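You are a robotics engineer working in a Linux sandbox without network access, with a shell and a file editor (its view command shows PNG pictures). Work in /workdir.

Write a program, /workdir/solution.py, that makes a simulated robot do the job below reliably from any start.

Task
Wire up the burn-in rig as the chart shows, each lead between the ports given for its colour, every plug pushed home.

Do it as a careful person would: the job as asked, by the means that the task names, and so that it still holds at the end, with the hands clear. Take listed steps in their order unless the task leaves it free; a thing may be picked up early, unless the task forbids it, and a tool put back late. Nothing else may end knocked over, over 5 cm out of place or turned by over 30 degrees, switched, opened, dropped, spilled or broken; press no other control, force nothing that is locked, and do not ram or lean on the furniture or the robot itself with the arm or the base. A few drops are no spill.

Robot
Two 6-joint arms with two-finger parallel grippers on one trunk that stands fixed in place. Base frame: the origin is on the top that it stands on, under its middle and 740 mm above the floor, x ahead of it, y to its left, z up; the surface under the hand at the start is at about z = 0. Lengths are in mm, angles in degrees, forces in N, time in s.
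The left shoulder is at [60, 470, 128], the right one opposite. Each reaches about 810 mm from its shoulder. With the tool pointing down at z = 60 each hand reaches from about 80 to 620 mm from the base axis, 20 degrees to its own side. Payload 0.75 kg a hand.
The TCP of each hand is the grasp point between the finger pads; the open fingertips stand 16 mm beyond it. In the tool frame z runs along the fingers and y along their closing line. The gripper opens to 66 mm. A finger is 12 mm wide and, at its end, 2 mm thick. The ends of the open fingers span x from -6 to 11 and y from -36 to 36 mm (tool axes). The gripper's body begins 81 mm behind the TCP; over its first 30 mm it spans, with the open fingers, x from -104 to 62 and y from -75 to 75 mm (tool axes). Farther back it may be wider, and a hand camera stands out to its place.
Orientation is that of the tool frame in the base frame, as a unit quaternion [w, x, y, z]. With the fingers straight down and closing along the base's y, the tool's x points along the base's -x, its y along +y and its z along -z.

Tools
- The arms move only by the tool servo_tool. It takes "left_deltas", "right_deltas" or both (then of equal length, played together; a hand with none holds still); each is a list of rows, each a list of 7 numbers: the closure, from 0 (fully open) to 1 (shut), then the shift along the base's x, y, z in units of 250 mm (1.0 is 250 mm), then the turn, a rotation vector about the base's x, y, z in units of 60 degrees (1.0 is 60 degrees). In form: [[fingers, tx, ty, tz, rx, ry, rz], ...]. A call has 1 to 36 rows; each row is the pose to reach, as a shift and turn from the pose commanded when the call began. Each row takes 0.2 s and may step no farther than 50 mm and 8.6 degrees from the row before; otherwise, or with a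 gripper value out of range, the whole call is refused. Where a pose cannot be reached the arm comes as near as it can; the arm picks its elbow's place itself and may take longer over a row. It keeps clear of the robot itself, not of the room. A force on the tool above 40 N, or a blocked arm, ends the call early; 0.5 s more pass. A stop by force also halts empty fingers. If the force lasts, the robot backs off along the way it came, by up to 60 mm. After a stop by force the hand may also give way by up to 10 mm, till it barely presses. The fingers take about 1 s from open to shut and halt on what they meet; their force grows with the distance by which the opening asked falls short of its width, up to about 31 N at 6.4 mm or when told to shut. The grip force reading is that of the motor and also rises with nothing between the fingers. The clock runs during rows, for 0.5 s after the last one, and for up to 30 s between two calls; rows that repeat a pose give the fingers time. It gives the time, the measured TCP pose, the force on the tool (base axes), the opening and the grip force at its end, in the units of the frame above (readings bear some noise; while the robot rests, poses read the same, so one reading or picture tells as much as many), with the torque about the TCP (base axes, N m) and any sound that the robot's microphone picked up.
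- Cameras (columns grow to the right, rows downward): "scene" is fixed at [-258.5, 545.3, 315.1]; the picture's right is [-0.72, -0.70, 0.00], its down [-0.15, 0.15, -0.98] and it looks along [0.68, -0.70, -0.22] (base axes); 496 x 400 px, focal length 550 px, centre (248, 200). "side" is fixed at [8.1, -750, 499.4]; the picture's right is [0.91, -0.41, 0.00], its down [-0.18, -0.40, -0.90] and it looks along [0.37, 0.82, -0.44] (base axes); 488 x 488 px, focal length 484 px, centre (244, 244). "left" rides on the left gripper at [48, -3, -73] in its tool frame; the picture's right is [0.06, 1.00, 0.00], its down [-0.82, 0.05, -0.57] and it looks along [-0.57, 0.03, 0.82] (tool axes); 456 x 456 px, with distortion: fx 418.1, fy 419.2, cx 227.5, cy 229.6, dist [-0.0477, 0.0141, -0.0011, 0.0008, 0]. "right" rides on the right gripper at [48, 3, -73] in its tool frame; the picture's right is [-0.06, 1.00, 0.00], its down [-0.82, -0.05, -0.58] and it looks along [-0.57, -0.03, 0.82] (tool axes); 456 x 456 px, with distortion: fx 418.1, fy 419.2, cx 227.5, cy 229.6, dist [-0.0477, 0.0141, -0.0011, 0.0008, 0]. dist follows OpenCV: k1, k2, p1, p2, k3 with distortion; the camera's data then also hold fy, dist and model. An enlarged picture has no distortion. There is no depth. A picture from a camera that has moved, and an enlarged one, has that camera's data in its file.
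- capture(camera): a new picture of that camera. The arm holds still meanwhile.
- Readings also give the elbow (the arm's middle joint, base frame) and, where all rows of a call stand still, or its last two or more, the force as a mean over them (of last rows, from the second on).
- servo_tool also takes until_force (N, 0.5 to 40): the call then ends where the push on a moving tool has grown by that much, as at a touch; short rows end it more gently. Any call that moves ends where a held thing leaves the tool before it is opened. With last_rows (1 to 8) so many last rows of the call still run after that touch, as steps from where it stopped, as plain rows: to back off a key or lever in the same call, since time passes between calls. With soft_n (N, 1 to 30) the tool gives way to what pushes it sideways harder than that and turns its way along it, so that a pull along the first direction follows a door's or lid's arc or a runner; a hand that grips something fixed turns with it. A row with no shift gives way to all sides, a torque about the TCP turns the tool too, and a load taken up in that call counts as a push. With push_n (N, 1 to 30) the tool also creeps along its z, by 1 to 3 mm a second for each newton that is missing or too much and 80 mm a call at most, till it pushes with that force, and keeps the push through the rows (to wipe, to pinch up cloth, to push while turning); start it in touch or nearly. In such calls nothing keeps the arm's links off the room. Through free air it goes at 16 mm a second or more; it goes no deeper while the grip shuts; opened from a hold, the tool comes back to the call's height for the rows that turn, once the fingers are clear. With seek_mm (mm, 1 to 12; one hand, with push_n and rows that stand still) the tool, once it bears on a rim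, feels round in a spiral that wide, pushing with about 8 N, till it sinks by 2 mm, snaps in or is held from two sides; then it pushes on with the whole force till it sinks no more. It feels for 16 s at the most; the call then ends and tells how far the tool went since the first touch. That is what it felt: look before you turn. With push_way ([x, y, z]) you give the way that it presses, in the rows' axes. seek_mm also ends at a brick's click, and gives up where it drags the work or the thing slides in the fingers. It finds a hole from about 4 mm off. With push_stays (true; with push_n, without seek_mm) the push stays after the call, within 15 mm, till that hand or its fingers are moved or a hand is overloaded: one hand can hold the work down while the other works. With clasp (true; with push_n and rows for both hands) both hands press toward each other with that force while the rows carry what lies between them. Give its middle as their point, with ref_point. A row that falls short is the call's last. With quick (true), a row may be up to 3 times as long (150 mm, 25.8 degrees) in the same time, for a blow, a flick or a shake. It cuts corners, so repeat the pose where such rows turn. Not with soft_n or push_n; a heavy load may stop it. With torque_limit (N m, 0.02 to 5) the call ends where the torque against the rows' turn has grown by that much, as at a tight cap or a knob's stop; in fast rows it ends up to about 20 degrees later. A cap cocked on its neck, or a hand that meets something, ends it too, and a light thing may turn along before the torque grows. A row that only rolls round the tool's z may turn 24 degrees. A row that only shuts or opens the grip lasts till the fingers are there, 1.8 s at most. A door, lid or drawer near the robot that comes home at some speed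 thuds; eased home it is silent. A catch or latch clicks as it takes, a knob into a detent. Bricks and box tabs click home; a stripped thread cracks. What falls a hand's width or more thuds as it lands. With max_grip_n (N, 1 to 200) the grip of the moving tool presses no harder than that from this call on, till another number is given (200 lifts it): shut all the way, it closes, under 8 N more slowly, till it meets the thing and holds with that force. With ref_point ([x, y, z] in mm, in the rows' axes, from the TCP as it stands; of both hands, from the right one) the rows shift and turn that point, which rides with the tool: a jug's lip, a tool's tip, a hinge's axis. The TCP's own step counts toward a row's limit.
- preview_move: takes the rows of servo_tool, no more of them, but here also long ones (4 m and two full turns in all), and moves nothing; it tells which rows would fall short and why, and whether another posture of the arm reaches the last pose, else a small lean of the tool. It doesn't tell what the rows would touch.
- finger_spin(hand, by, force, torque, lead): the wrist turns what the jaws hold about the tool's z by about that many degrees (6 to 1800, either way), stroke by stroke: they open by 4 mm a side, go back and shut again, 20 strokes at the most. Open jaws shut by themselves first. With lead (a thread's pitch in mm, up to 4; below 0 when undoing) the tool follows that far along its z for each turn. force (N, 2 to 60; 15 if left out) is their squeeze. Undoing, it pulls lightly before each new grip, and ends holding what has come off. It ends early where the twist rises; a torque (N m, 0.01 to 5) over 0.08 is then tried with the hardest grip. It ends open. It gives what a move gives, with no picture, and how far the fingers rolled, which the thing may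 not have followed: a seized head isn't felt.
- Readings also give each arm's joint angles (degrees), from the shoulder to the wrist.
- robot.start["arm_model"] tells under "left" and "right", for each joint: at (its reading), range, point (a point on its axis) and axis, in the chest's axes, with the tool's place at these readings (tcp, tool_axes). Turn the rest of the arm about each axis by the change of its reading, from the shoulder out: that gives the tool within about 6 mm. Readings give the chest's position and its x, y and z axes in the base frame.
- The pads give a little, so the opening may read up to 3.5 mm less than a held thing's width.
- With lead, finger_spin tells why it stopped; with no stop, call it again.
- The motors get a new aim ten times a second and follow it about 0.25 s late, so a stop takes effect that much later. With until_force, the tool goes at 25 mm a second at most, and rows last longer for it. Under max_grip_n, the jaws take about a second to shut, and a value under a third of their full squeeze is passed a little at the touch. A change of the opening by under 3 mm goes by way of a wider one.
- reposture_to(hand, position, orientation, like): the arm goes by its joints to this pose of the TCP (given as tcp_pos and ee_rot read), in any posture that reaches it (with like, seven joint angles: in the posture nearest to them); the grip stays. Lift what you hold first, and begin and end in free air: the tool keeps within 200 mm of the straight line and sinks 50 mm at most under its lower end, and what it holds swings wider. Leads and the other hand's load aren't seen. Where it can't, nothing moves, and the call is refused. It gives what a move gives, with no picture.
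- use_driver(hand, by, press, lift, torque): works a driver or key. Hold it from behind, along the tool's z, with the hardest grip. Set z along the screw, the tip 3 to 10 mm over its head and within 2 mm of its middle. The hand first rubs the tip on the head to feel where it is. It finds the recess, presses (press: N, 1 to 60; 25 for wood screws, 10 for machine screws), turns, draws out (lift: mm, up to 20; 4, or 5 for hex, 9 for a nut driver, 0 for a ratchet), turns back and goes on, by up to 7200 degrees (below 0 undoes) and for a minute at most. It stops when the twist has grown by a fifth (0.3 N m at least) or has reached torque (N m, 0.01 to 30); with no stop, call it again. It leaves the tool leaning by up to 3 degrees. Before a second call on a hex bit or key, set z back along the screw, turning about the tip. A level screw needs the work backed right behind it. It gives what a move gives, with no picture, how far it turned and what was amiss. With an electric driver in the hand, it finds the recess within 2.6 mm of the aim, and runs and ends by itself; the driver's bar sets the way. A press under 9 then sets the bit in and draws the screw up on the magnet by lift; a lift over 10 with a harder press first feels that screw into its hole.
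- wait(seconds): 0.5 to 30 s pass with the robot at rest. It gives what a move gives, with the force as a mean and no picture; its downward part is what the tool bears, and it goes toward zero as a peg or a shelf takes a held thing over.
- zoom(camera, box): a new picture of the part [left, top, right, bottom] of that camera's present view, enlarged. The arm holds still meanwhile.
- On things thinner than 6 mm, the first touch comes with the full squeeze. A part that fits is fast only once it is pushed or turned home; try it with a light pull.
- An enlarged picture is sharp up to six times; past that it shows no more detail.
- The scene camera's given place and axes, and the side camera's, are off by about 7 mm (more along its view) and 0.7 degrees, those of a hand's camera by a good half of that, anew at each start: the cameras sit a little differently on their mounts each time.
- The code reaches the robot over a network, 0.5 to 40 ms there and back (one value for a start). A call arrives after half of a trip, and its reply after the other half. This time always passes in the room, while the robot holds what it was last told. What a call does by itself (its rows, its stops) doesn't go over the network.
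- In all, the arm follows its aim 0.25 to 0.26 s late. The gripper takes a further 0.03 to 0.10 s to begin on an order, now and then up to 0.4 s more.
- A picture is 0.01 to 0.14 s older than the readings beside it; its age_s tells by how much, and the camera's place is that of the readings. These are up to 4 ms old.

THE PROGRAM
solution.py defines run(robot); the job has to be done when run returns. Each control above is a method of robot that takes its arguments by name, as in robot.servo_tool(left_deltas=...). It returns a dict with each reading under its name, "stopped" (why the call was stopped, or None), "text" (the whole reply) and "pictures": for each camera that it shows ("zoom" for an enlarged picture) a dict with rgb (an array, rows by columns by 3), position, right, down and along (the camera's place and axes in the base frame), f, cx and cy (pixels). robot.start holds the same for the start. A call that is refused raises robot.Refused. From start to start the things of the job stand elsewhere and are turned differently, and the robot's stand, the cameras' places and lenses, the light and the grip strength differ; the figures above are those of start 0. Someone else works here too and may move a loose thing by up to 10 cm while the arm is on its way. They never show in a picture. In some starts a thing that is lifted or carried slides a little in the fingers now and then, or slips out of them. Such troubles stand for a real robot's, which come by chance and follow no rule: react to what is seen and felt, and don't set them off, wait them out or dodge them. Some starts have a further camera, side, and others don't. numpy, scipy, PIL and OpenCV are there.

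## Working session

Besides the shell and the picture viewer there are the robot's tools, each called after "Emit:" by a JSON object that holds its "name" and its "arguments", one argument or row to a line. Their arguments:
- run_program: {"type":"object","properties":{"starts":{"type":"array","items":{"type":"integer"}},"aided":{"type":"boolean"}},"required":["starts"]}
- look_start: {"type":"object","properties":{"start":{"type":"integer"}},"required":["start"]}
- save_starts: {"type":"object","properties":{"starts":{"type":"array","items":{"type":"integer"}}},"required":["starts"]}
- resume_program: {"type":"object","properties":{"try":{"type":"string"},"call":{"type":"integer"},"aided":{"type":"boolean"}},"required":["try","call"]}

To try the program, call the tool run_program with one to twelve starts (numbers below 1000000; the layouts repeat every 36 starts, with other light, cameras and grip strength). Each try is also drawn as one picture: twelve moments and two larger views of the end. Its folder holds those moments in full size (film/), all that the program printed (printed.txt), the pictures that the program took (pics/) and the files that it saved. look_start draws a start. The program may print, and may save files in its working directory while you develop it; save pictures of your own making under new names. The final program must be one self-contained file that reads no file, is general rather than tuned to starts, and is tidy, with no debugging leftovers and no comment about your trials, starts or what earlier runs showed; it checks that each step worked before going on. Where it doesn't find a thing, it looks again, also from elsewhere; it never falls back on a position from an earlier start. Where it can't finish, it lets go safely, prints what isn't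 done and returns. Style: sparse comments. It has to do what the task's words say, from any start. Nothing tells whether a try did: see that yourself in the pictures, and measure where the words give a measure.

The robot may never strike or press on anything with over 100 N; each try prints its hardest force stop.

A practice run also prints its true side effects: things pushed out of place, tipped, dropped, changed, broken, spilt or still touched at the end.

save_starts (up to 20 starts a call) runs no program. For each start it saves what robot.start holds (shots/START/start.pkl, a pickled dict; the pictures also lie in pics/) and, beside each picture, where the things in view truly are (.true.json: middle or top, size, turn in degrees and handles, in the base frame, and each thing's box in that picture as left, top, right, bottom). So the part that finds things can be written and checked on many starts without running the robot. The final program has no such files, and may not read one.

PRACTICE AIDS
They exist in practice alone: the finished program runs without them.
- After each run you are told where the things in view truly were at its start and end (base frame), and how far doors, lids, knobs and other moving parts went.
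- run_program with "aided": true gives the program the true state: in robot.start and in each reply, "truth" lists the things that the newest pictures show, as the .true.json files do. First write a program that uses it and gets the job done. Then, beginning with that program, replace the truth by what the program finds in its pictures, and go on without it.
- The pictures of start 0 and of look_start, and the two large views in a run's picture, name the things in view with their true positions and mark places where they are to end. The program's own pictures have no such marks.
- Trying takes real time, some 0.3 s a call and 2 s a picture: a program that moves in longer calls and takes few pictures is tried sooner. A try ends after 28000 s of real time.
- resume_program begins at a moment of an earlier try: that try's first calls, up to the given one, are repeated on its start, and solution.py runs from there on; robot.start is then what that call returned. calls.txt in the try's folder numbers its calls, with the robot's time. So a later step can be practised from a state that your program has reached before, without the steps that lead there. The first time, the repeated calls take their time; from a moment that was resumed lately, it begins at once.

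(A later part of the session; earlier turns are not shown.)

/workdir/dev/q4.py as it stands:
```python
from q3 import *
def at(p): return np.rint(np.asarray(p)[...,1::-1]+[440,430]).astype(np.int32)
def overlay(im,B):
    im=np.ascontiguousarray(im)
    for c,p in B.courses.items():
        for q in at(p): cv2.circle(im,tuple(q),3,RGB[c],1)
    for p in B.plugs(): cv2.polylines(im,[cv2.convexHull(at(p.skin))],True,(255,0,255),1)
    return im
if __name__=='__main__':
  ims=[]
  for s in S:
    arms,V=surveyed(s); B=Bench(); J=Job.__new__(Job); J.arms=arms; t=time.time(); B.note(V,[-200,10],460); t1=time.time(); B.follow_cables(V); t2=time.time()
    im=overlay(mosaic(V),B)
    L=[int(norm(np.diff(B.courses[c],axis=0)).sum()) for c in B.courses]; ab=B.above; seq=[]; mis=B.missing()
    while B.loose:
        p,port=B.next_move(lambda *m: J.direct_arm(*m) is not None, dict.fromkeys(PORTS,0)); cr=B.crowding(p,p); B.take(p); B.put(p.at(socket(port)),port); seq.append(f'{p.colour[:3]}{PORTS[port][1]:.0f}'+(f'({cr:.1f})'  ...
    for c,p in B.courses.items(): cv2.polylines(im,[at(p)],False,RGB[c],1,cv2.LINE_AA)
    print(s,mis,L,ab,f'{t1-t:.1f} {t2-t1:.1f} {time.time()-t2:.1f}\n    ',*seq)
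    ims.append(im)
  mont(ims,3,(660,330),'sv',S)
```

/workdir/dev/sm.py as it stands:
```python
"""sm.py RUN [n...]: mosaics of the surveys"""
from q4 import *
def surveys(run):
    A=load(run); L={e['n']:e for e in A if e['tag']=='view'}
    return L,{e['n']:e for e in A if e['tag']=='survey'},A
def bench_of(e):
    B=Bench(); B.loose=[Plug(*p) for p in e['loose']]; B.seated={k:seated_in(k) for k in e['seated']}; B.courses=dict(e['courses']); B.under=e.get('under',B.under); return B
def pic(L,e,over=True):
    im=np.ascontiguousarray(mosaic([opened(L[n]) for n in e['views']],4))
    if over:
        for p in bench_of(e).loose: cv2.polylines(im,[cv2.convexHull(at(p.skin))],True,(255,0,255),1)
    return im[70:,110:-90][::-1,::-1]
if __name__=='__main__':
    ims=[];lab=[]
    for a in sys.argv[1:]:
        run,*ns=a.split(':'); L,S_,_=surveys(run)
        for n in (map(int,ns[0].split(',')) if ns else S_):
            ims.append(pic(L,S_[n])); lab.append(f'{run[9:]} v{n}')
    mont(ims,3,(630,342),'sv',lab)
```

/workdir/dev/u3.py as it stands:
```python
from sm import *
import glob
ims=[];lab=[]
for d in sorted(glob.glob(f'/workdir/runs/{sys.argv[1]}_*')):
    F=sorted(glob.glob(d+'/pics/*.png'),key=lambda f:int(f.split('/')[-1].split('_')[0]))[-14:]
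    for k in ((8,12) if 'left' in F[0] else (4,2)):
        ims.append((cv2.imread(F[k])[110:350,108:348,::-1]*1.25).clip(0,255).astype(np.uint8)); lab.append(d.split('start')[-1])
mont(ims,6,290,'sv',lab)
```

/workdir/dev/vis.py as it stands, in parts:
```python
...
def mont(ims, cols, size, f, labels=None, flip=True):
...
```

View /workdir/v/sv.png

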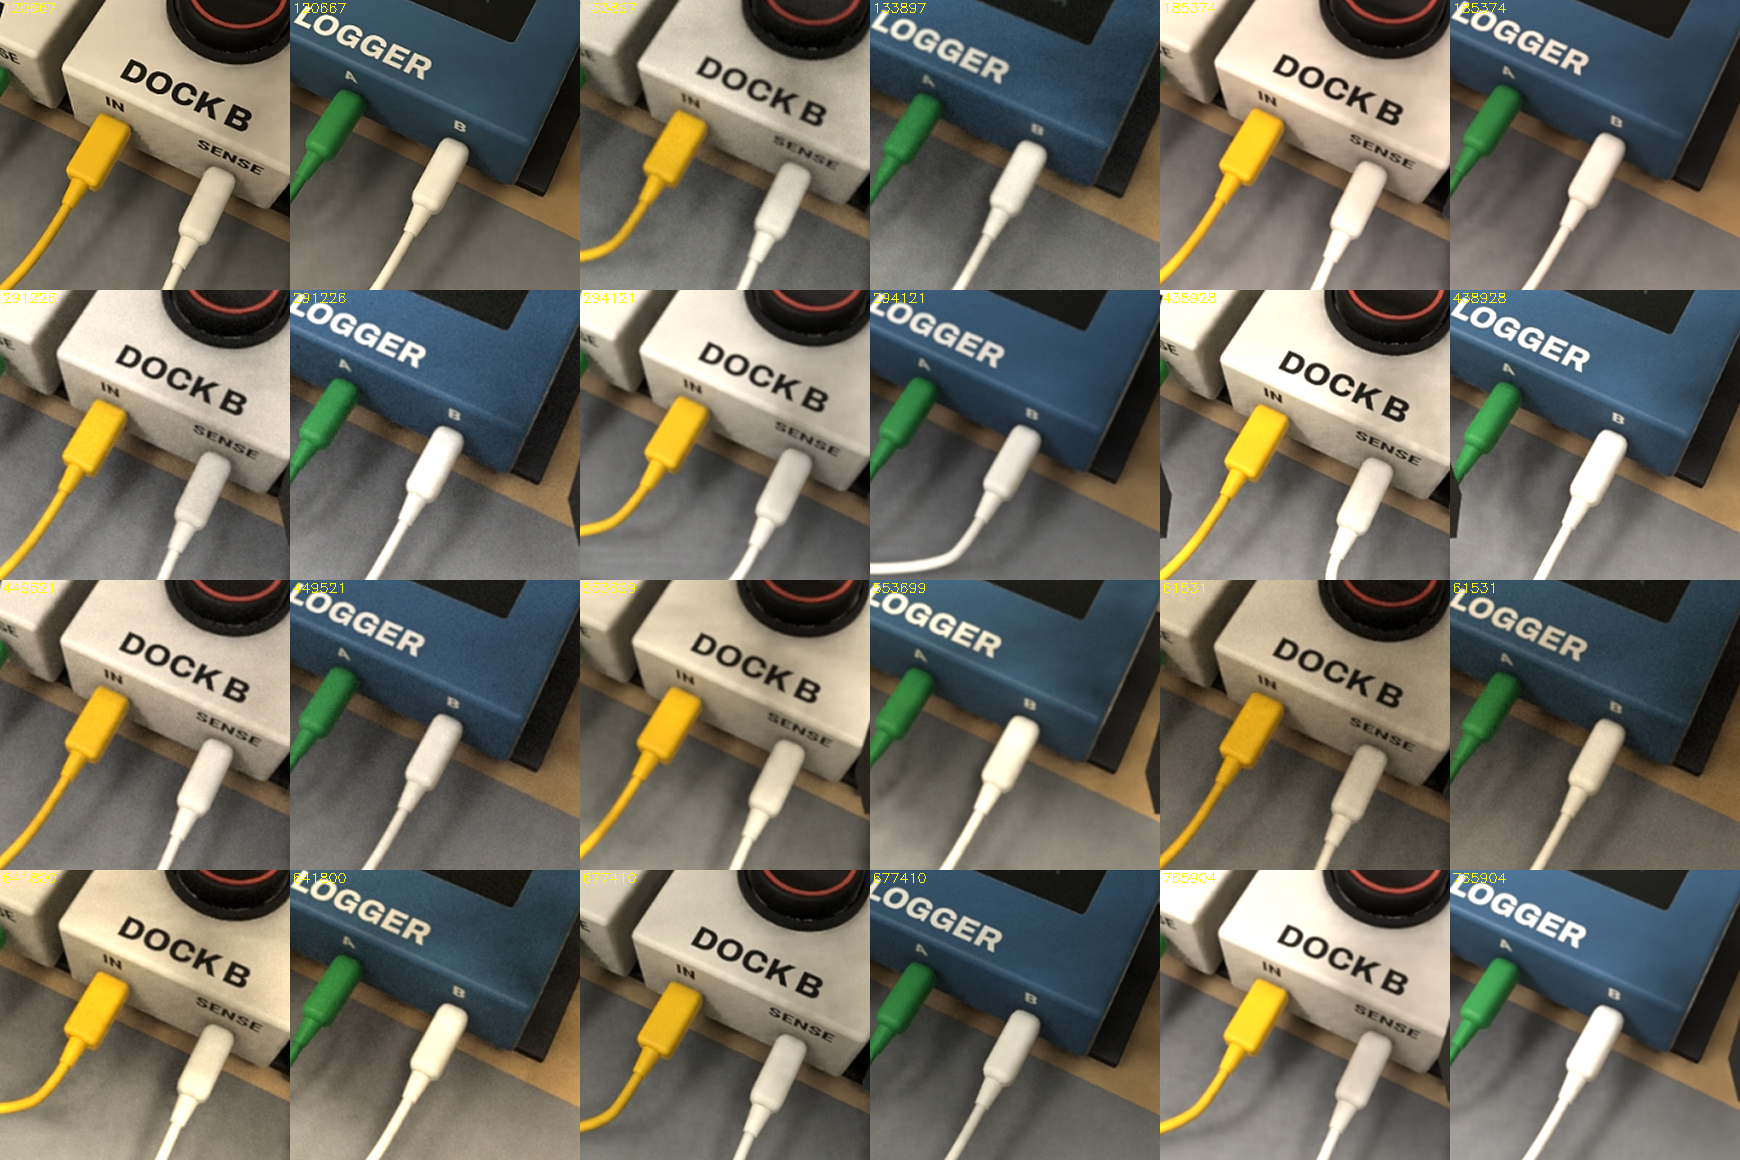

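Emit:
{"name": "run_program", "arguments": {
  "starts": [294482,15809,862892,256007,481838,330065,215156,903659,459782,188633,899168,940715]
}}

```text
start 294482: the program ran to its end; ended at 1242 s after 765 calls; force stops 0; side effects: none; picture: runs/031_start294482/film.png
truly, at the start (base frame, mm): black lead middle [203.0, 78.0, 3.0]; black plug middle [316.0, 75.0, 6.0], turned -105.0 degrees; black plug middle [321.0, 36.0, 6.0], turned -102.0 degrees; red lead middle [190.0, -97.0, 3.0]; red plug middle [311.0, -93.0, 5.0], turned -99.0 degrees; red plug middle [305.0, -138.0, 5.0], turned -99.0 degrees; yellow lead middle [233.0, 133.0, 3.0]; yellow plug middle [353.0, 178.0, 5.0], turned -74.0 degrees; yellow plug middle [338.0, 139.0, 5.0], turned -70.0 degrees; blue lead middle [237.0, -169.0, 2.0]; blue plug middle [357.0, -176.0, 5.0], turned -104.0 degrees; blue plug middle [347.0, -220.0, 5.0], turned -104.0 degrees; green lead middle [258.0, -80.0, 2.0]; green plug middle [379.0, -64.0, 5.0], turned -93.0 degrees; green plug middle [376.0, -110.0, 5.0], turned -93.0 degrees; white lead middle [241.0, -330.0, 2.0]
truly, at the end (base frame, mm): black lead middle [293.0, 135.0, 12.0]; black plug middle [411.0, 170.0, 24.0], turned -89.0 degrees; black plug middle [410.0, 111.0, 25.0], turned -90.0 degrees; red lead middle [303.0, -25.0, 10.0]; red plug middle [409.0, 69.0, 24.0], turned -90.0 degrees; red plug middle [410.0, -67.0, 24.0], turned -90.0 degrees; yellow lead middle [304.0, -58.0, 12.0]; yellow plug middle [410.0, 27.0, 24.0], turned -90.0 degrees; yellow plug middle [410.0, -159.0, 24.0], turned -90.0 degrees; blue lead middle [310.0, -141.0, 11.0]; blue plug middle [409.0, -15.0, 24.0], turned -90.0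 degrees; blue plug middle [410.0, -254.0, 24.0], turned -90.0 degrees; green lead middle [311.0, -176.0, 14.0]; green plug middle [413.0, -109.0, 24.0], turned -90.0 degrees; green plug middle [413.0, -296.0, 24.0], turned -90.0 degrees; white lead middle [295.0, -268.0, 11.0]
Trying again: something is caught with the red plug

start 15809: the program ran to its end; ended at 1235 s after 763 calls; force stops 0; side effects: none; picture: runs/031_start15809/film.png
truly, at the start (base frame, mm): black lead middle [236.0, 124.0, 2.0]; black plug middle [352.0, 94.0, 6.0], turned -116.0 degrees; black plug middle [332.0, 52.0, 6.0], turned -116.0 degrees; red lead middle [219.0, -137.0, 2.0]; red plug middle [336.0, -107.0, 5.0], turned -87.0 degrees; red plug middle [339.0, -153.0, 5.0], turned -87.0 degrees; yellow lead middle [281.0, 269.0, 2.0]; yellow plug middle [395.0, 234.0, 5.0], turned -118.0 degrees; yellow plug middle [374.0, 193.0, 5.0], turned -118.0 degrees; blue lead middle [140.0, -273.0, 2.0]; blue plug middle [241.0, -206.0, 5.0], turned -68.0 degrees; blue plug middle [259.0, -249.0, 5.0], turned -68.0 degrees; green lead middle [244.0, -33.0, 2.0]; green plug middle [362.0, -4.0, 5.0], turned -87.0 degrees; green plug middle [364.0, -50.0, 5.0], turned -87.0 degrees; white lead middle [258.0, -322.0, 2.0]
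truly, at the end (base frame, mm): black lead middle [294.0, 144.0, 11.0]; black plug middle [411.0, 170.0, 24.0], turned -90.0 degrees; black plug middle [411.0, 111.0, 24.0], turned -90.0 degrees; red lead middle [296.0, -12.0, 9.0]; red plug middle [409.0, 69.0, 24.0], turned -90.0 degrees; red plug middle [410.0, -67.0, 24.0], turned -90.0 degrees; yellow lead middle [302.0, -65.0, 14.0]; yellow plug middle [409.0, 27.0, 24.0], turned -90.0 degrees; yellow plug middle [410.0, -159.0, 24.0], turned -90.0 degrees; blue lead middle [313.0, -143.0, 11.0]; blue plug middle [409.0, -15.0, 24.0], turned -90.0 degrees; blue plug middle [410.0, -254.0, 24.0], turned -90.0 degrees; green lead middle [307.0, -184.0, 13.0]; green plug middle [413.0, -109.0, 24.0], turned -90.0 degrees; green plug middle [413.0, -296.0, 24.0], turned -90.0 degrees; white lead middle [295.0, -271.0, 10.0]

start 862892: the program ran to its end; ended at 1300 s after 795 calls; force stops 0; side effects: none; picture: runs/031_start862892/film.png
truly, at the start (base frame, mm): black lead middle [304.0, 40.0, 2.0]; black plug middle [420.0, 72.0, 6.0], turned -84.0 degrees; black plug middle [423.0, 27.0, 6.0], turned -86.0 degrees; red lead middle [238.0, -130.0, 3.0]; red plug middle [354.0, -102.0, 5.0], turned -85.0 degrees; red plug middle [359.0, -148.0, 5.0], turned -87.0 degrees; yellow lead middle [266.0, 87.0, 3.0]; yellow plug middle [351.0, 155.0, 5.0], turned -64.0 degrees; yellow plug middle [382.0, 135.0, 5.0], turned -64.0 degrees; blue lead middle [177.0, -165.0, 3.0]; blue plug middle [293.0, -191.0, 5.0], turned -116.0 degrees; blue plug middle [278.0, -236.0, 5.0], turned -117.0 degrees; green lead middle [291.0, -91.0, 7.0]; green plug middle [405.0, -56.0, 5.0],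 turned -81.0 degrees; green plug middle [412.0, -102.0, 5.0], turned -81.0 degrees; white lead middle [228.0, -251.0, 2.0]
truly, at the end (base frame, mm): black lead middle [343.0, 139.0, 11.0]; black plug middle [461.0, 170.0, 24.0], turned -90.0 degrees; black plug middle [461.0, 111.0, 24.0], turned -90.0 degrees; red lead middle [348.0, -19.0, 12.0]; red plug middle [459.0, 69.0, 24.0], turned -89.0 degrees; red plug middle [460.0, -67.0, 24.0], turned -90.0 degrees; yellow lead middle [353.0, -54.0, 14.0]; yellow plug middle [459.0, 27.0, 24.0], turned -90.0 degrees; yellow plug middle [460.0, -159.0, 24.0], turned -90.0 degrees; blue lead middle [358.0, -131.0, 10.0]; blue plug middle [459.0, -15.0, 24.0], turned -89.0 degrees; blue plug middle [460.0, -253.0, 23.0], turned -90.0 degrees; green lead middle [355.0, -198.0, 17.0]; green plug middle [464.0, -109.0, 24.0], turned -90.0 degrees; green plug middle [464.0, -296.0, 24.0], turned -90.0 degrees; white lead middle [345.0, -268.0, 11.0]

start 256007: the program ran to its end; ended at 1081 s after 671 calls; force stops 0; side effects: none; picture: runs/031_start256007/film.png
truly, at the start (base frame, mm): black lead middle [313.0, 45.0, 2.0]; black plug middle [429.0, 78.0, 6.0], turned -85.0 degrees; black plug middle [433.0, 32.0, 6.0], turned -85.0 degrees; red lead middle [237.0, -101.0, 3.0]; red plug middle [346.0, -144.0, 5.0], turned -119.0 degrees; red plug middle [334.0, -175.0, 5.0], turned -120.0 degrees; yellow lead middle [257.0, 239.0, 2.0]; yellow plug middle [373.0, 217.0, 5.0], turned -112.0 degrees; yellow plug middle [356.0, 174.0, 5.0], turned -112.0 degrees; blue lead middle [282.0, -221.0, 2.0]; blue plug middle [395.0, -180.0, 5.0], turned -81.0 degrees; blue plug middle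 [403.0, -225.0, 5.0], turned -81.0 degrees; green lead middle [312.0, -68.0, 2.0]; green plug middle [418.0, -9.0, 5.0], turned -72.0 degrees; green plug middle [433.0, -53.0, 5.0], turned -73.0 degrees; white lead middle [301.0, -337.0, 2.0]
truly, at the end (base frame, mm): black lead middle [343.0, 140.0, 12.0]; black plug middle [461.0, 170.0, 24.0], turned -90.0 degrees; black plug middle [461.0, 111.0, 24.0], turned -90.0 degrees; red lead middle [345.0, 0.0, 10.0]; red plug middle [459.0, 69.0, 24.0], turned -90.0 degrees; red plug middle [460.0, -67.0, 24.0], turned -90.0 degrees; yellow lead middle [353.0, -60.0, 12.0]; yellow plug middle [459.0, 27.0, 24.0], turned -90.0 degrees; yellow plug middle [460.0, -159.0, 24.0], turned -90.0 degrees; blue lead middle [361.0, -143.0, 11.0]; blue plug middle [459.0, -15.0, 24.0], turned -90.0 degrees; blue plug middle [460.0, -254.0, 24.0], turned -90.0 degrees; green lead middle [358.0, -181.0, 12.0]; green plug middle [463.0, -109.0, 24.0], turned -90.0 degrees; green plug middle [463.0, -296.0, 24.0], turned -90.0 degrees; white lead middle [345.0, -268.0, 10.0]

start 481838: the program ran to its end; ended at 1248 s after 752 calls; force stops 0; side effects: none; picture: runs/031_start481838/film.png
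truly, at the start (base frame, mm): black lead middle [309.0, 126.0, 2.0]; black plug middle [429.0, 130.0, 6.0], turned -99.0 degrees; black plug middle [422.0, 84.0, 6.0], turned -99.0 degrees; red lead middle [180.0, -65.0, 2.0]; red plug middle [296.0, -30.0, 5.0], turned -85.0 degrees; red plug middle [301.0, -76.0, 5.0], turned -85.0 degrees; yellow lead middle [291.0, 282.0, 2.0]; yellow plug middle [406.0, 253.0, 5.0], turned -115.0 degrees; yellow plug middle [387.0, 211.0, 5.0], turned -115.0 degrees; blue lead middle [299.0, -170.0, 2.0]; blue plug middle [417.0, -144.0, 5.0], turned -89.0 degrees; blue plug middle [419.0, -190.0, 5.0], turned -89.0 degrees; green lead middle [309.0, 6.0, 2.0]; green plug middle [429.0, -7.0, 5.0], turned -104.0 degrees; green plug middle [417.0, -52.0, 5.0], turned -104.0 degrees; white lead middle [292.0, -262.0, 2.0]
truly, at the end (base frame, mm): black lead middle [368.0, 137.0, 23.0]; black plug middle [461.0, 220.0, 24.0], turned -89.0 degrees; black plug middle [461.0, 161.0, 24.0], turned -90.0 degrees; red lead middle [345.0, 44.0, 11.0]; red plug middle [459.0, 119.0, 24.0], turned -90.0 degrees; red plug middle [460.0, -17.0, 24.0], turned -91.0 degrees; yellow lead middle [368.0, 20.0, 30.0]; yellow plug middle [459.0, 77.0, 24.0], turned -90.0 degrees; yellow plug middle [460.0, -109.0, 24.0], turned -92.0 degrees; blue lead middle [361.0, -92.0, 12.0]; blue plug middle [459.0, 35.0, 24.0], turned -90.0 degrees; blue plug middle [460.0, -204.0, 24.0], turned -90.0 degrees; green lead middle [359.0, -130.0, 12.0]; green plug middle [463.0, -59.0, 24.0], turned -90.0 degrees; green plug middle [463.0, -246.0, 24.0], turned -90.0 degrees; white lead middle [345.0, -217.0, 12.0]
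Trying again: the fingers closed to 3.0 mm on the red plug

start 330065: the program ran to its end; ended at 997 s after 618 calls; force stops 0; side effects: none; picture: runs/031_start330065/film.png
truly, at the start (base frame, mm): black lead middle [294.0, 119.0, 2.0]; black plug middle [411.0, 147.0, 6.0], turned -87.0 degrees; black plug middle [413.0, 101.0, 6.0], turned -87.0 degrees; red lead middle [269.0, -78.0, 2.0]; red plug middle [389.0, -93.0, 5.0], turned -108.0 degrees; red plug middle [375.0, -137.0, 5.0], turned -108.0 degrees; yellow lead middle [309.0, 216.0, 2.0]; yellow plug middle [426.0, 236.0, 5.0], turned -91.0 degrees; yellow plug middle [426.0, 190.0, 5.0], turned -91.0 degrees; blue lead middle [268.0, -186.0, 2.0]; blue plug middle [385.0, -217.0, 5.0], turned -116.0 degrees; blue plug middle [365.0, -259.0, 5.0], turned -116.0 degrees; green lead middle [268.0, 10.0, 2.0]; green plug middle [388.0, -9.0, 5.0], turned -109.0 degrees; green plug middle [373.0, -52.0, 5.0], turned -109.0 degrees; white lead middle [289.0, -396.0, 2.0]
truly, at the end (base frame, mm): black lead middle [344.0, 135.0, 11.0]; black plug middle [461.0, 170.0, 24.0], turned -90.0 degrees; black plug middle [461.0, 111.0, 24.0], turned -89.0 degrees; red lead middle [345.0, -4.0, 10.0]; red plug middle [460.0, 69.0, 24.0], turned -90.0 degrees; red plug middle [460.0, -67.0, 24.0], turned -90.0 degrees; yellow lead middle [352.0, -65.0, 13.0]; yellow plug middle [460.0, 27.0, 24.0], turned -90.0 degrees; yellow plug middle [460.0, -159.0, 24.0], turned -90.0 degrees; blue lead middle [359.0, -137.0, 11.0]; blue plug middle [459.0, -15.0, 24.0], turned -90.0 degrees; blue plug middle [460.0, -254.0, 24.0], turned -90.0 degrees; green lead middle [353.0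, -198.0, 11.0]; green plug middle [463.0, -109.0, 24.0], turned -90.0 degrees; green plug middle [463.0, -296.0, 24.0], turned -90.0 degrees; white lead middle [345.0, -267.0, 11.0]

start 215156: the program ran to its end; ended at 1267 s after 790 calls; force stops 0; side effects: none; picture: runs/031_start215156/film.png
truly, at the start (base frame, mm): black lead middle [256.0, 101.0, 3.0]; black plug middle [373.0, 108.0, 6.0], turned -94.0 degrees; black plug middle [371.0, 62.0, 6.0], turned -100.0 degrees; red lead middle [264.0, -158.0, 4.0]; red plug middle [369.0, -95.0, 5.0], turned -70.0 degrees; red plug middle [383.0, -139.0, 5.0], turned -68.0 degrees; yellow lead middle [267.0, 163.0, 3.0]; yellow plug middle [370.0, 221.0, 5.0], turned -72.0 degrees; yellow plug middle [385.0, 178.0, 5.0], turned -72.0 degrees; blue lead middle [226.0, -186.0, 2.0]; blue plug middle [343.0, -211.0, 5.0], turned -108.0 degrees; blue plug middle [329.0, -253.0, 5.0], turned -112.0 degrees; green lead middle [236.0, -27.0, 2.0]; green plug middle [357.0, -12.0, 5.0], turned -94.0 degrees; green plug middle [354.0, -58.0, 5.0], turned -94.0 degrees; white lead middle [275.0, -310.0, 2.0]
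truly, at the end (base frame, mm): black lead middle [344.0, 144.0, 11.0]; black plug middle [461.0, 170.0, 24.0], turned -90.0 degrees; black plug middle [461.0, 111.0, 24.0], turned -90.0 degrees; red lead middle [345.0, 0.0, 10.0]; red plug middle [459.0, 69.0, 24.0], turned -90.0 degrees; red plug middle [460.0, -67.0, 24.0], turned -90.0 degrees; yellow lead middle [352.0, -65.0, 12.0]; yellow plug middle [459.0, 27.0, 24.0], turned -90.0 degrees; yellow plug middle [460.0, -159.0, 24.0], turned -90.0 degrees; blue lead middle [358.0, -134.0, 13.0]; blue plug middle [459.0, -15.0, 24.0], turned -90.0 degrees; blue plug middle [460.0, -254.0, 24.0], turned -90.0 degrees; green lead middle [371.0, -199.0, 11.0]; green plug middle [464.0, -296.0, 24.0], turned -90.0 degrees; green plug middle [463.0, -109.0, 24.0], turned -90.0 degrees; white lead middle [345.0, -271.0, 12.0]
Trying again: the fingers closed to 2.5 mm on the red plug

start 903659: the program ran to its end; ended at 1107 s after 685 calls; force stops 0; side effects: none; picture: runs/031_start903659/film.png
truly, at the start (base frame, mm): black lead middle [286.0, 131.0, 2.0]; black plug middle [406.0, 118.0, 6.0], turned -107.0 degrees; black plug middle [392.0, 74.0, 6.0], turned -107.0 degrees; red lead middle [229.0, -113.0, 3.0]; red plug middle [346.0, -97.0, 5.0], turned -95.0 degrees; red plug middle [350.0, -135.0, 5.0], turned -95.0 degrees; yellow lead middle [297.0, 219.0, 2.0]; yellow plug middle [415.0, 220.0, 5.0], turned -101.0 degrees; yellow plug middle [408.0, 175.0, 5.0], turned -101.0 degrees; blue lead middle [227.0, -209.0, 2.0]; blue plug middle [346.0, -228.0, 5.0], turned -110.0 degrees; blue plug middle [331.0, -272.0, 5.0], turned -110.0 degrees; green lead middle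 [280.0, -50.0, 3.0]; green plug middle [387.0, 10.0, 5.0], turned -71.0 degrees; green plug middle [400.0, -34.0, 5.0], turned -73.0 degrees; white lead middle [299.0, -304.0, 2.0]
truly, at the end (base frame, mm): black lead middle [344.0, 145.0, 12.0]; black plug middle [461.0, 170.0, 24.0], turned -90.0 degrees; black plug middle [461.0, 111.0, 24.0], turned -90.0 degrees; red lead middle [360.0, -38.0, 12.0]; red plug middle [459.0, 69.0, 24.0], turned -89.0 degrees; red plug middle [460.0, -67.0, 24.0], turned -90.0 degrees; yellow lead middle [352.0, -65.0, 13.0]; yellow plug middle [459.0, 27.0, 25.0], turned -90.0 degrees; yellow plug middle [460.0, -159.0, 24.0], turned -90.0 degrees; blue lead middle [371.0, -148.0, 12.0]; blue plug middle [459.0, -16.0, 23.0], turned -87.0 degrees; blue plug middle [460.0, -254.0, 24.0], turned -90.0 degrees; green lead middle [354.0, -193.0, 12.0]; green plug middle [464.0, -109.0, 24.0], turned -90.0 degrees; green plug middle [464.0, -296.0, 24.0], turned -90.0 degrees; white lead middle [382.0, -211.0, 14.0]

start 459782: the program ran to its end; ended at 1230 s after 755 calls; force stops 0; side effects: none; picture: runs/031_start459782/film.png
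truly, at the start (base frame, mm): black lead middle [238.0, 50.0, 3.0]; black plug middle [357.0, 77.0, 6.0], turned -84.0 degrees; black plug middle [353.0, 49.0, 6.0], turned -81.0 degrees; red lead middle [273.0, -122.0, 2.0]; red plug middle [389.0, -88.0, 5.0], turned -85.0 degrees; red plug middle [394.0, -134.0, 5.0], turned -85.0 degrees; yellow lead middle [298.0, 140.0, 2.0]; yellow plug middle [410.0, 178.0, 5.0], turned -82.0 degrees; yellow plug middle [417.0, 132.0, 5.0], turned -82.0 degrees; blue lead middle [266.0, -268.0, 2.0]; blue plug middle [380.0, -231.0, 5.0], turned -83.0 degrees; blue plug middle [387.0, -277.0, 5.0], turned -83.0 degrees; green lead middle [299.0, 0.0, 2.0]; green plug middle [421.0, -7.0, 5.0], turned -102.0 degrees; green plug middle [409.0, -52.0, 5.0], turned -104.0 degrees; white lead middle [267.0, -368.0, 2.0]
truly, at the end (base frame, mm): black lead middle [344.0, 144.0, 12.0]; black plug middle [461.0, 170.0, 24.0], turned -90.0 degrees; black plug middle [461.0, 111.0, 24.0], turned -90.0 degrees; red lead middle [346.0, -8.0, 11.0]; red plug middle [460.0, 69.0, 24.0], turned -90.0 degrees; red plug middle [460.0, -67.0, 24.0], turned -90.0 degrees; yellow lead middle [353.0, -62.0, 8.0]; yellow plug middle [459.0, 27.0, 24.0], turned -90.0 degrees; yellow plug middle [459.0, -158.0, 22.0], turned -91.0 degrees; blue lead middle [361.0, -144.0, 13.0]; blue plug middle [459.0, -15.0, 24.0], turned -89.0 degrees; blue plug middle [460.0, -254.0, 24.0], turned -90.0 degrees; green lead middle [357.0, -183.0, 10.0]; green plug middle [463.0, -109.0, 24.0], turned -90.0 degrees; green plug middle [463.0, -296.0, 24.0], turned -91.0 degrees; white lead middle [345.0, -267.0, 12.0]

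start 188633: the program ran to its end; ended at 1192 s after 713 calls; force stops 0; side effects: none; picture: runs/031_start188633/film.png
truly, at the start (base frame, mm): black lead middle [279.0, 99.0, 3.0]; black plug middle [396.0, 51.0, 6.0], turned -117.0 degrees; black plug middle [352.0, 9.0, 6.0], turned -127.0 degrees; red lead middle [234.0, -205.0, 3.0]; red plug middle [350.0, -168.0, 5.0], turned -86.0 degrees; red plug middle [354.0, -216.0, 5.0], turned -85.0 degrees; yellow lead middle [306.0, 120.0, 4.0]; yellow plug middle [416.0, 169.0, 5.0], turned -76.0 degrees; yellow plug middle [423.0, 123.0, 5.0], turned -75.0 degrees; blue lead middle [300.0, -239.0, 2.0]; blue plug middle [420.0, -252.0, 5.0], turned -107.0 degrees; blue plug middle [407.0, -296.0, 5.0], turned -107.0 degrees; green lead middle [294.0, -61.0, 2.0]; green plug middle [415.0, -78.0, 5.0], turned -109.0 degrees; green plug middle [401.0, -122.0, 5.0], turned -109.0 degrees; white lead middle [178.0, -337.0, 2.0]
truly, at the end (base frame, mm): black lead middle [375.0, 30.0, 13.0]; black plug middle [461.0, 120.0, 24.0], turned -89.0 degrees; black plug middle [461.0, 61.0, 24.0], turned -90.0 degrees; red lead middle [374.0, -93.0, 13.0]; red plug middle [459.0, 18.0, 24.0], turned -88.0 degrees; red plug middle [460.0, -117.0, 24.0], turned -90.0 degrees; yellow lead middle [371.0, -78.0, 16.0]; yellow plug middle [459.0, -23.0, 24.0], turned -90.0 degrees; yellow plug middle [460.0, -209.0, 24.0], turned -90.0 degrees; blue lead middle [358.0, -185.0, 13.0]; blue plug middle [459.0, -65.0, 25.0], turned -90.0 degrees; blue plug middle [460.0, -304.0, 24.0], turned -90.0 degrees; green lead middle [392.0, -201.0, 14.0]; green plug middle [463.0, -159.0, 24.0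], turned -90.0 degrees; green plug middle [463.0, -346.0, 24.0], turned -91.0 degrees; white lead middle [345.0, -317.0, 12.0]

start 899168: the program ran to its end; ended at 1659 s after 1037 calls; force stops 0; side effects: none; picture: runs/031_start899168/film.png
truly, at the start (base frame, mm): black lead middle [282.0, 82.0, 3.0]; black plug middle [401.0, 73.0, 6.0], turned -102.0 degrees; black plug middle [390.0, 28.0, 6.0], turned -106.0 degrees; red lead middle [293.0, -118.0, 2.0]; red plug middle [413.0, -114.0, 5.0], turned -99.0 degrees; red plug middle [407.0, -159.0, 5.0], turned -99.0 degrees; yellow lead middle [315.0, 139.0, 3.0]; yellow plug middle [432.0, 166.0, 5.0], turned -88.0 degrees; yellow plug middle [432.0, 120.0, 5.0], turned -89.0 degrees; blue lead middle [183.0, -178.0, 2.0]; blue plug middle [303.0, -192.0, 5.0], turned -107.0 degrees; blue plug middle [290.0, -236.0, 5.0], turned -107.0 degrees; green lead middle [246.0, -35.0, 2.0]; green plug middle [366.0, -15.0, 5.0], turned -92.0 degrees; green plug middle [365.0, -61.0, 5.0], turned -92.0 degrees; white lead middle [166.0, -264.0, 2.0]
truly, at the end (base frame, mm): black lead middle [350.0, 150.0, 11.0]; black plug middle [461.0, 111.0, 24.0], turned -90.0 degrees; black plug middle [461.0, 170.0, 24.0], turned -90.0 degrees; red lead middle [356.0, -35.0, 11.0]; red plug middle [459.0, 69.0, 24.0], turned -88.0 degrees; red plug middle [460.0, -67.0, 24.0], turned -89.0 degrees; yellow lead middle [352.0, -66.0, 12.0]; yellow plug middle [459.0, 27.0, 24.0], turned -90.0 degrees; yellow plug middle [460.0, -159.0, 24.0], turned -90.0 degrees; blue lead middle [366.0, -153.0, 11.0]; blue plug middle [459.0, -16.0, 24.0], turned -87.0 degrees; blue plug middle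 [460.0, -254.0, 24.0], turned -90.0 degrees; green lead middle [357.0, -184.0, 11.0]; green plug middle [463.0, -109.0, 24.0], turned -90.0 degrees; green plug middle [463.0, -296.0, 24.0], turned -90.0 degrees; white lead middle [345.0, -267.0, 12.0]

start 940715: the program ran to its end; ended at 1234 s after 739 calls; force stops 0; side effects: none; picture: runs/031_start940715/film.png
truly, at the start (base frame, mm): black lead middle [310.0, 163.0, 3.0]; black plug middle [426.0, 144.0, 6.0], turned -106.0 degrees; black plug middle [415.0, 100.0, 6.0], turned -108.0 degrees; red lead middle [217.0, -69.0, 2.0]; red plug middle [332.0, -34.0, 5.0], turned -84.0 degrees; red plug middle [338.0, -79.0, 5.0], turned -84.0 degrees; yellow lead middle [251.0, 181.0, 4.0]; yellow plug middle [356.0, 248.0, 5.0], turned -64.0 degrees; yellow plug middle [367.0, 189.0, 5.0], turned -74.0 degrees; blue lead middle [181.0, -224.0, 3.0]; blue plug middle [278.0, -154.0, 5.0], turned -62.0 degrees; blue plug middle [299.0, -195.0, 5.0], turned -68.0 degrees; green lead middle [303.0, -3.0, 2.0]; green plug middle [401.0, 57.0, 5.0], turned -56.0 degrees; green plug middle [426.0, 19.0, 5.0], turned -56.0 degrees; white lead middle [266.0, -283.0, 2.0]
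truly, at the end (base frame, mm): black lead middle [358.0, 148.0, 15.0]; black plug middle [461.0, 220.0, 24.0], turned -90.0 degrees; black plug middle [461.0, 161.0, 24.0], turned -90.0 degrees; red lead middle [360.0, 53.0, 11.0]; red plug middle [459.0, 119.0, 24.0], turned -90.0 degrees; red plug middle [460.0, -17.0, 24.0], turned -88.0 degrees; yellow lead middle [360.0, 10.0, 16.0]; yellow plug middle [459.0, 77.0, 24.0], turned -90.0 degrees; yellow plug middle [460.0, -109.0, 24.0], turned -90.0 degrees; blue lead middle [359.0, -88.0, 11.0]; blue plug middle [459.0, 35.0, 24.0], turned -90.0 degrees; blue plug middle [460.0, -204.0, 24.0], turned -90.0 degrees; green lead middle [407.0, -92.0, 19.0]; green plug middle [463.0, -59.0, 24.0], turned -90.0 degrees; green plug middle [463.0, -245.0, 24.0], turned -91.0 degrees; white lead middle [345.0, -217.0, 12.0]
```

```bash
cd /workdir/dev; python3 u3.py 031; for d in ../runs/03[01]_*; do echo -n "${d##*start}: "; ls $d/pics | grep png | sort -n | tail -50 | awk -F'[_.]' '{if(NR>1){d=$1-p; printf "%s%s", (d>3? " ["d"] ":""), substr($2,1,1)} p=$1}'; echo; done
```

```text
120667: llllllll [11] l [14] l [11] l [20] rrrr [8] r [12] rrrrrllllrrrr [9] r [10] rrrr [8] r [12] rrrrrrrrllrrll
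133897: rrllll [9] l [15] rrrr [9] r [13] rrrrrllll [4] rrrr [8] r [6] r [10] rrrrrrr [8] r [11] rrrrrrrrllllll
185374: rrrllll [8] l [15] rrrrrrr [12] r [12] rrrrrllll [4] rrrr [9] r [13] rrrr [8] r [12] rrrrrrrr [4] llrrll
291226: ll [8] l [15] lllllll [11] l [13] l [12] llllrrrrrrrrr [9] r [6] r [11] rrrrrrr [8] r [11] rrrrrrrrllllll
294121: rr [11] r [12] rrrrrllllllll [13] llllrrrrrllll [8] l [12] rrrr [8] r [12] rrrrrrrr [4] llllll
438928: llll [8] l [13] rrrrrrr [8] r [11] rrrrrllllllll [8] l [11] lllllll [8] l [10] llllllrrrrrrrr
449521: lll [4] rrrrrllll [10] l [12] llllrrrrrrrrr [9] r [10] rrrrrrr [8] r [15] rrrrrrrrllllll
553699: rrrllll [9] l [11] lllllll [9] l [12] llllrrrrr [4] llll [8] l [13] rrrr [8] r [14] rrrrrrrrllllll
61531: lllrrrr [9] r [12] rrrr [9] r [10] rrrrrllll [4] rrrr [9] r [10] rrrrrrr [11] r [12] rrrrrrrrrrrrll
641800: rrrr [10] r [17] rrrrrrr [10] r [11] rrrrrllllrrrr [9] r [10] rrrrrrr [9] r [13] rrrrrrrr [4] llllll
677410: lll [4] rrrr [9] r [11] rrrrrrr [9] r [13] rrrrr [4] llllrrrr [9] r [13] rrrr [9] r [10] rrrrrrrr [4] llrrll
765904:  [4] rrrr [10] r [14] rrrrrrr [8] r [10] rrrrrllllrrrr [8] r [12] rrrrrrr [8] r [11] rrrrrrrrllllll
15809:  [16] rrrrrllllllll [14] llllrrrrrllll [8] l [13] rrrrrrr [10] r [12] rrrrrrrrllllll
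188633: rrrrllllrrrr [8] r [9] rrrrrllll [4] rrrr [8] r [11] rrrrrrr [8] r [10] rrrrrrrrllrrll
215156: lllrrrr [11] r [10] rrrr [8] r [10] rrrrrllllrrrr [9] r [12] rrrrrrr [9] r [11] rrrrrrrrllllll
256007:  [4] llll [8] l [13] rrrrrrr [9] r [12] rrrrrllllrrrr [9] r [14] rrrrrrr [9] r [10] rrrrrrrrllllll
294482: rrrllll [10] l [17] llll [8] l [13] llllrrrrrrrrr [11] r [16] rrrrrrr [8] r [10] rrrrrrrrllllll
330065: lllllll [9] l [13] llll [9] l [10] llllrrrrrrrrr [9] r [11] rrrrrrr [8] r [13] rrrrrrrrllllll
459782: r [9] r [10] rrrrrllllrrrr [8] r [12] rrrr [8] r [11] rrrrrr [13] rr [14] llllllllllllrrrrrrrr
481838: lrrrrr [4] llll [8] l [14] rrrr [9] r [12] rrrrrllllrrrr [8] r [11] rrrr [10] r [11] rrrrrrrrllllll
862892: rrllllllll [8] l [13] l [14] l [18] rrrrrrr [9] r [14] rr [12] rrrrrrllllllllllllrrrrrrrr
899168: llll [9] l [12] lllllll [8] l [14] llll [4] rrrrrrrrr [10] r [11] rrrrrrr [11] r [11] rrrrrrrrllllll
903659: lrrrrrllll [8] l [14] rrrr [9] r [11] rrrrrllllllll [8] l [14] llll [10] l [12] llllrrrrrrrrrr
940715: lrrrrr [4] llll [8] l [12] rrrr [9] r [11] rrrrrllll [4] rrrr [8] r [12] rrrr [8] r [13] rrrrrrrrllllll
```

View /workdir/v/sv.png

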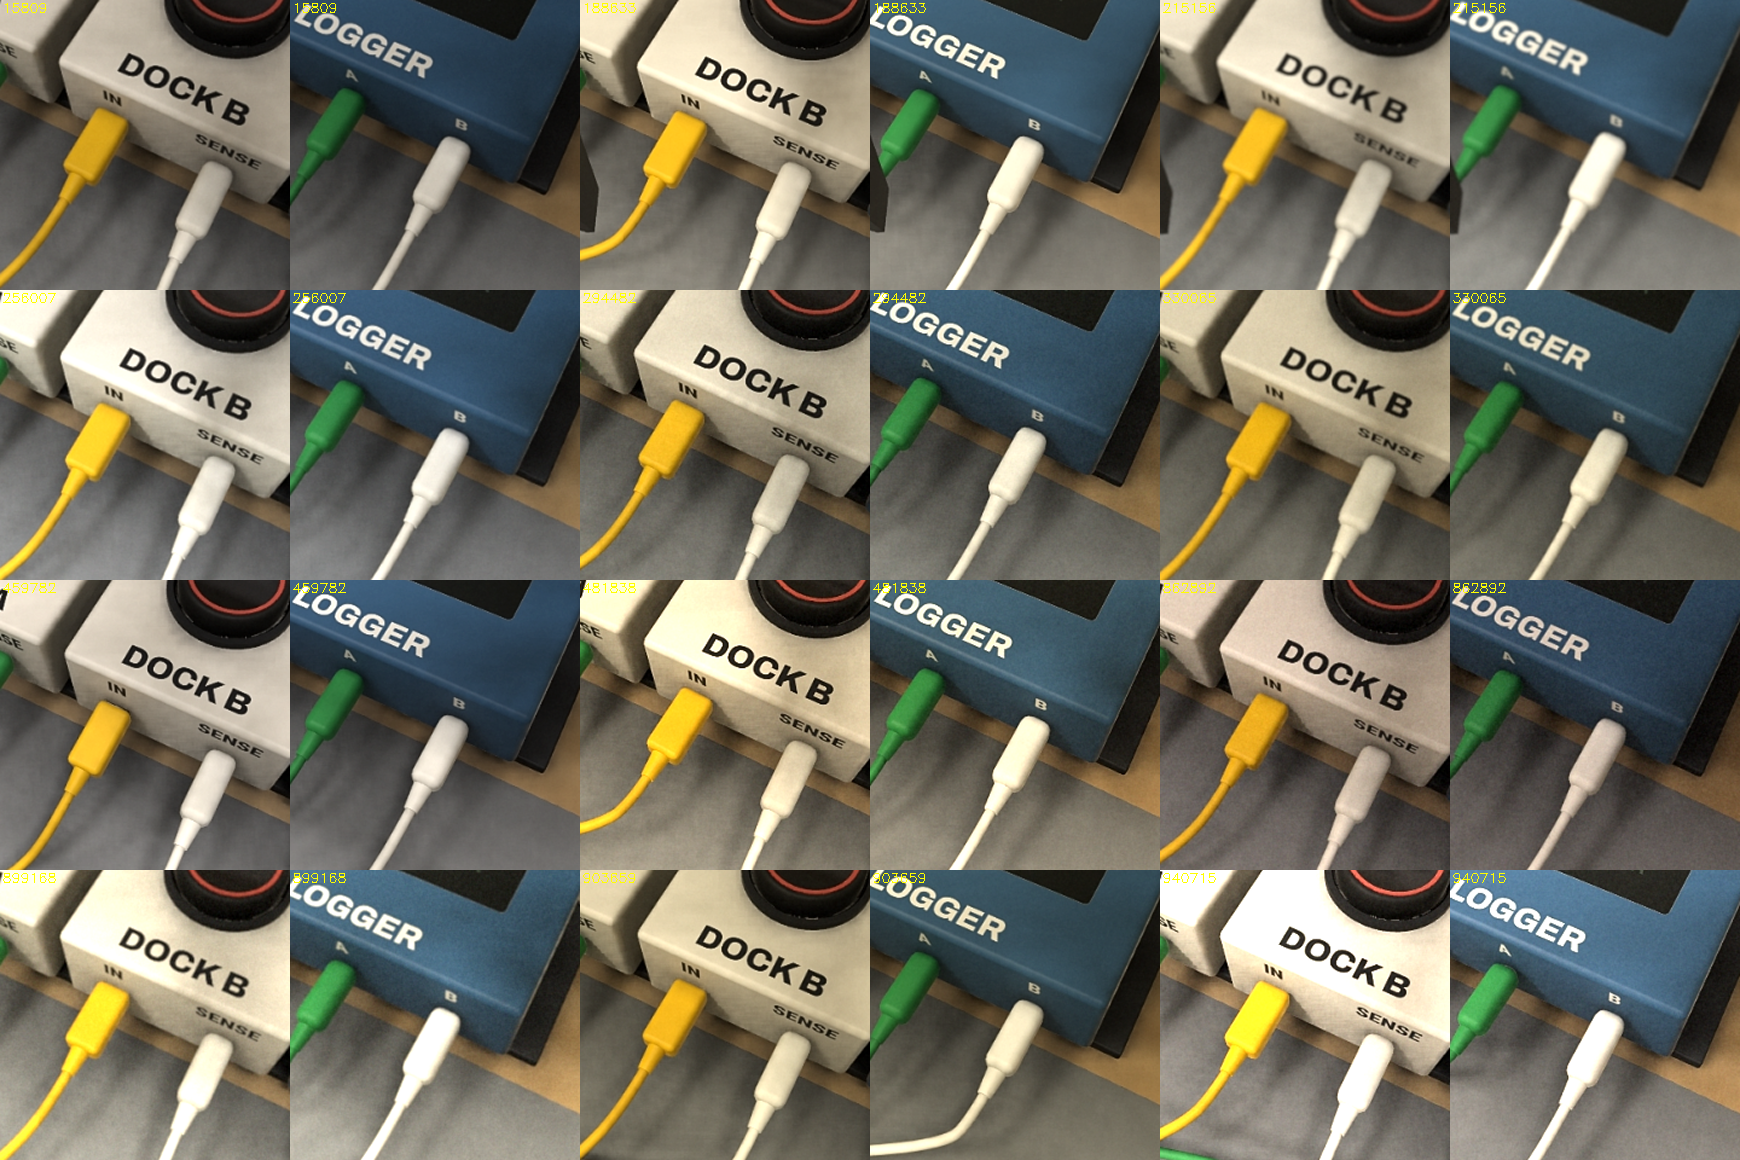

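```bash
cd /workdir; md5sum solution.py old/solution_final_b.py; for s in 459782 862892; do ls runs/031_start$s/pics | grep png | sort -n | tail -28 | tr '\n' ' '; echo; done; tail -100 runs/031_start459782/calls.txt | awk '{printf "%s%s ", $1, ($4=="capture"?"c":"")}'; echo; tail -82 runs/031_start862892/calls.txt | awk '{printf "%s%s ", $1, ($4=="capture"?"c":"")}'; cd dev; cat > u4.py <<'EOF'
from sm import *
import glob
ims=[];lab=[]
for run,ks in (('031_start459782',(4,5,22,23,6,7,20,21)),('031_start862892',(0,1,24,25))):
    F=sorted(glob.glob(f'/workdir/runs/{run}/pics/*.png'),key=lambda f:int(f.split('/')[-1].split('_')[0]))[-28:]
    for k in ks:
        ims.append((cv2.imread(F[k])[110:350,108:348,::-1]*1.25).clip(0,255).astype(np.uint8)); lab.append(run[9:]+(' before' if k<14 else ' after'))
mont(ims,4,440,'sv',lab)
EOF
python3 u4.py
```

```text
0b7ef1bb6ac1d9f08dad8f51d2f7b35e  solution.py
0b7ef1bb6ac1d9f08dad8f51d2f7b35e  old/solution_final_b.py
731_right.png 733_right.png 735_right.png 737_right.png 739_right.png 741_right.png 754_right.png 756_right.png 770_left.png 772_left.png 774_left.png 776_left.png 778_left.png 780_left.png 782_left.png 784_left.png 786_left.png 788_left.png 791_left.png 793_left.png 796_right.png 798_right.png 800_right.png 802_right.png 804_right.png 806_right.png 808_right.png 810_right.png 
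783_right.png 785_right.png 797_right.png 799_right.png 801_right.png 803_right.png 805_right.png 807_right.png 810_left.png 812_left.png 815_left.png 817_left.png 819_left.png 821_left.png 823_left.png 825_left.png 827_left.png 829_left.png 831_left.png 833_left.png 836_right.png 838_right.png 840_right.png 842_right.png 844_right.png 846_right.png 848_right.png 850_right.png 
656c 657 658c 659 660 661 662 663 664 665 666c 667 668 669 670 671 672 673 674 675 676 677c 678 679c 680 681c 682 683c 684 685c 686 687c 688 689 690 691 692 693 694 695 696 697 698 699c 700 701c 702 703 704 705 706 707 708 709 710 711 712 713 714 715c 716 717c 718 719c 720 721c 722 723c 724 725c 726 727c 728 729c 730 731c 732 733c 734 735c 736 737c 738 739 740c 741 742c 743 744c 745 746c 747 748c 749 750c 751 752c 753 754c 755 
714 715c 716 717 718 719 720 721 722 723 724 725 726 727 728c 729 730c 731 732 733 734 735 736 737 738 739 740 741 742c 743 744c 745 746c 747 748c 749 750c 751 752c 753 754 755c 756 757c 758 759c 760 761c 762 763c 764 765c 766 767c 768 769c 770 771c 772 773c 774 775c 776 777c 778 779 780c 781 782c 783 784c 785 786c 787 788c 789 790c 791 792c 793 794c 795 
```

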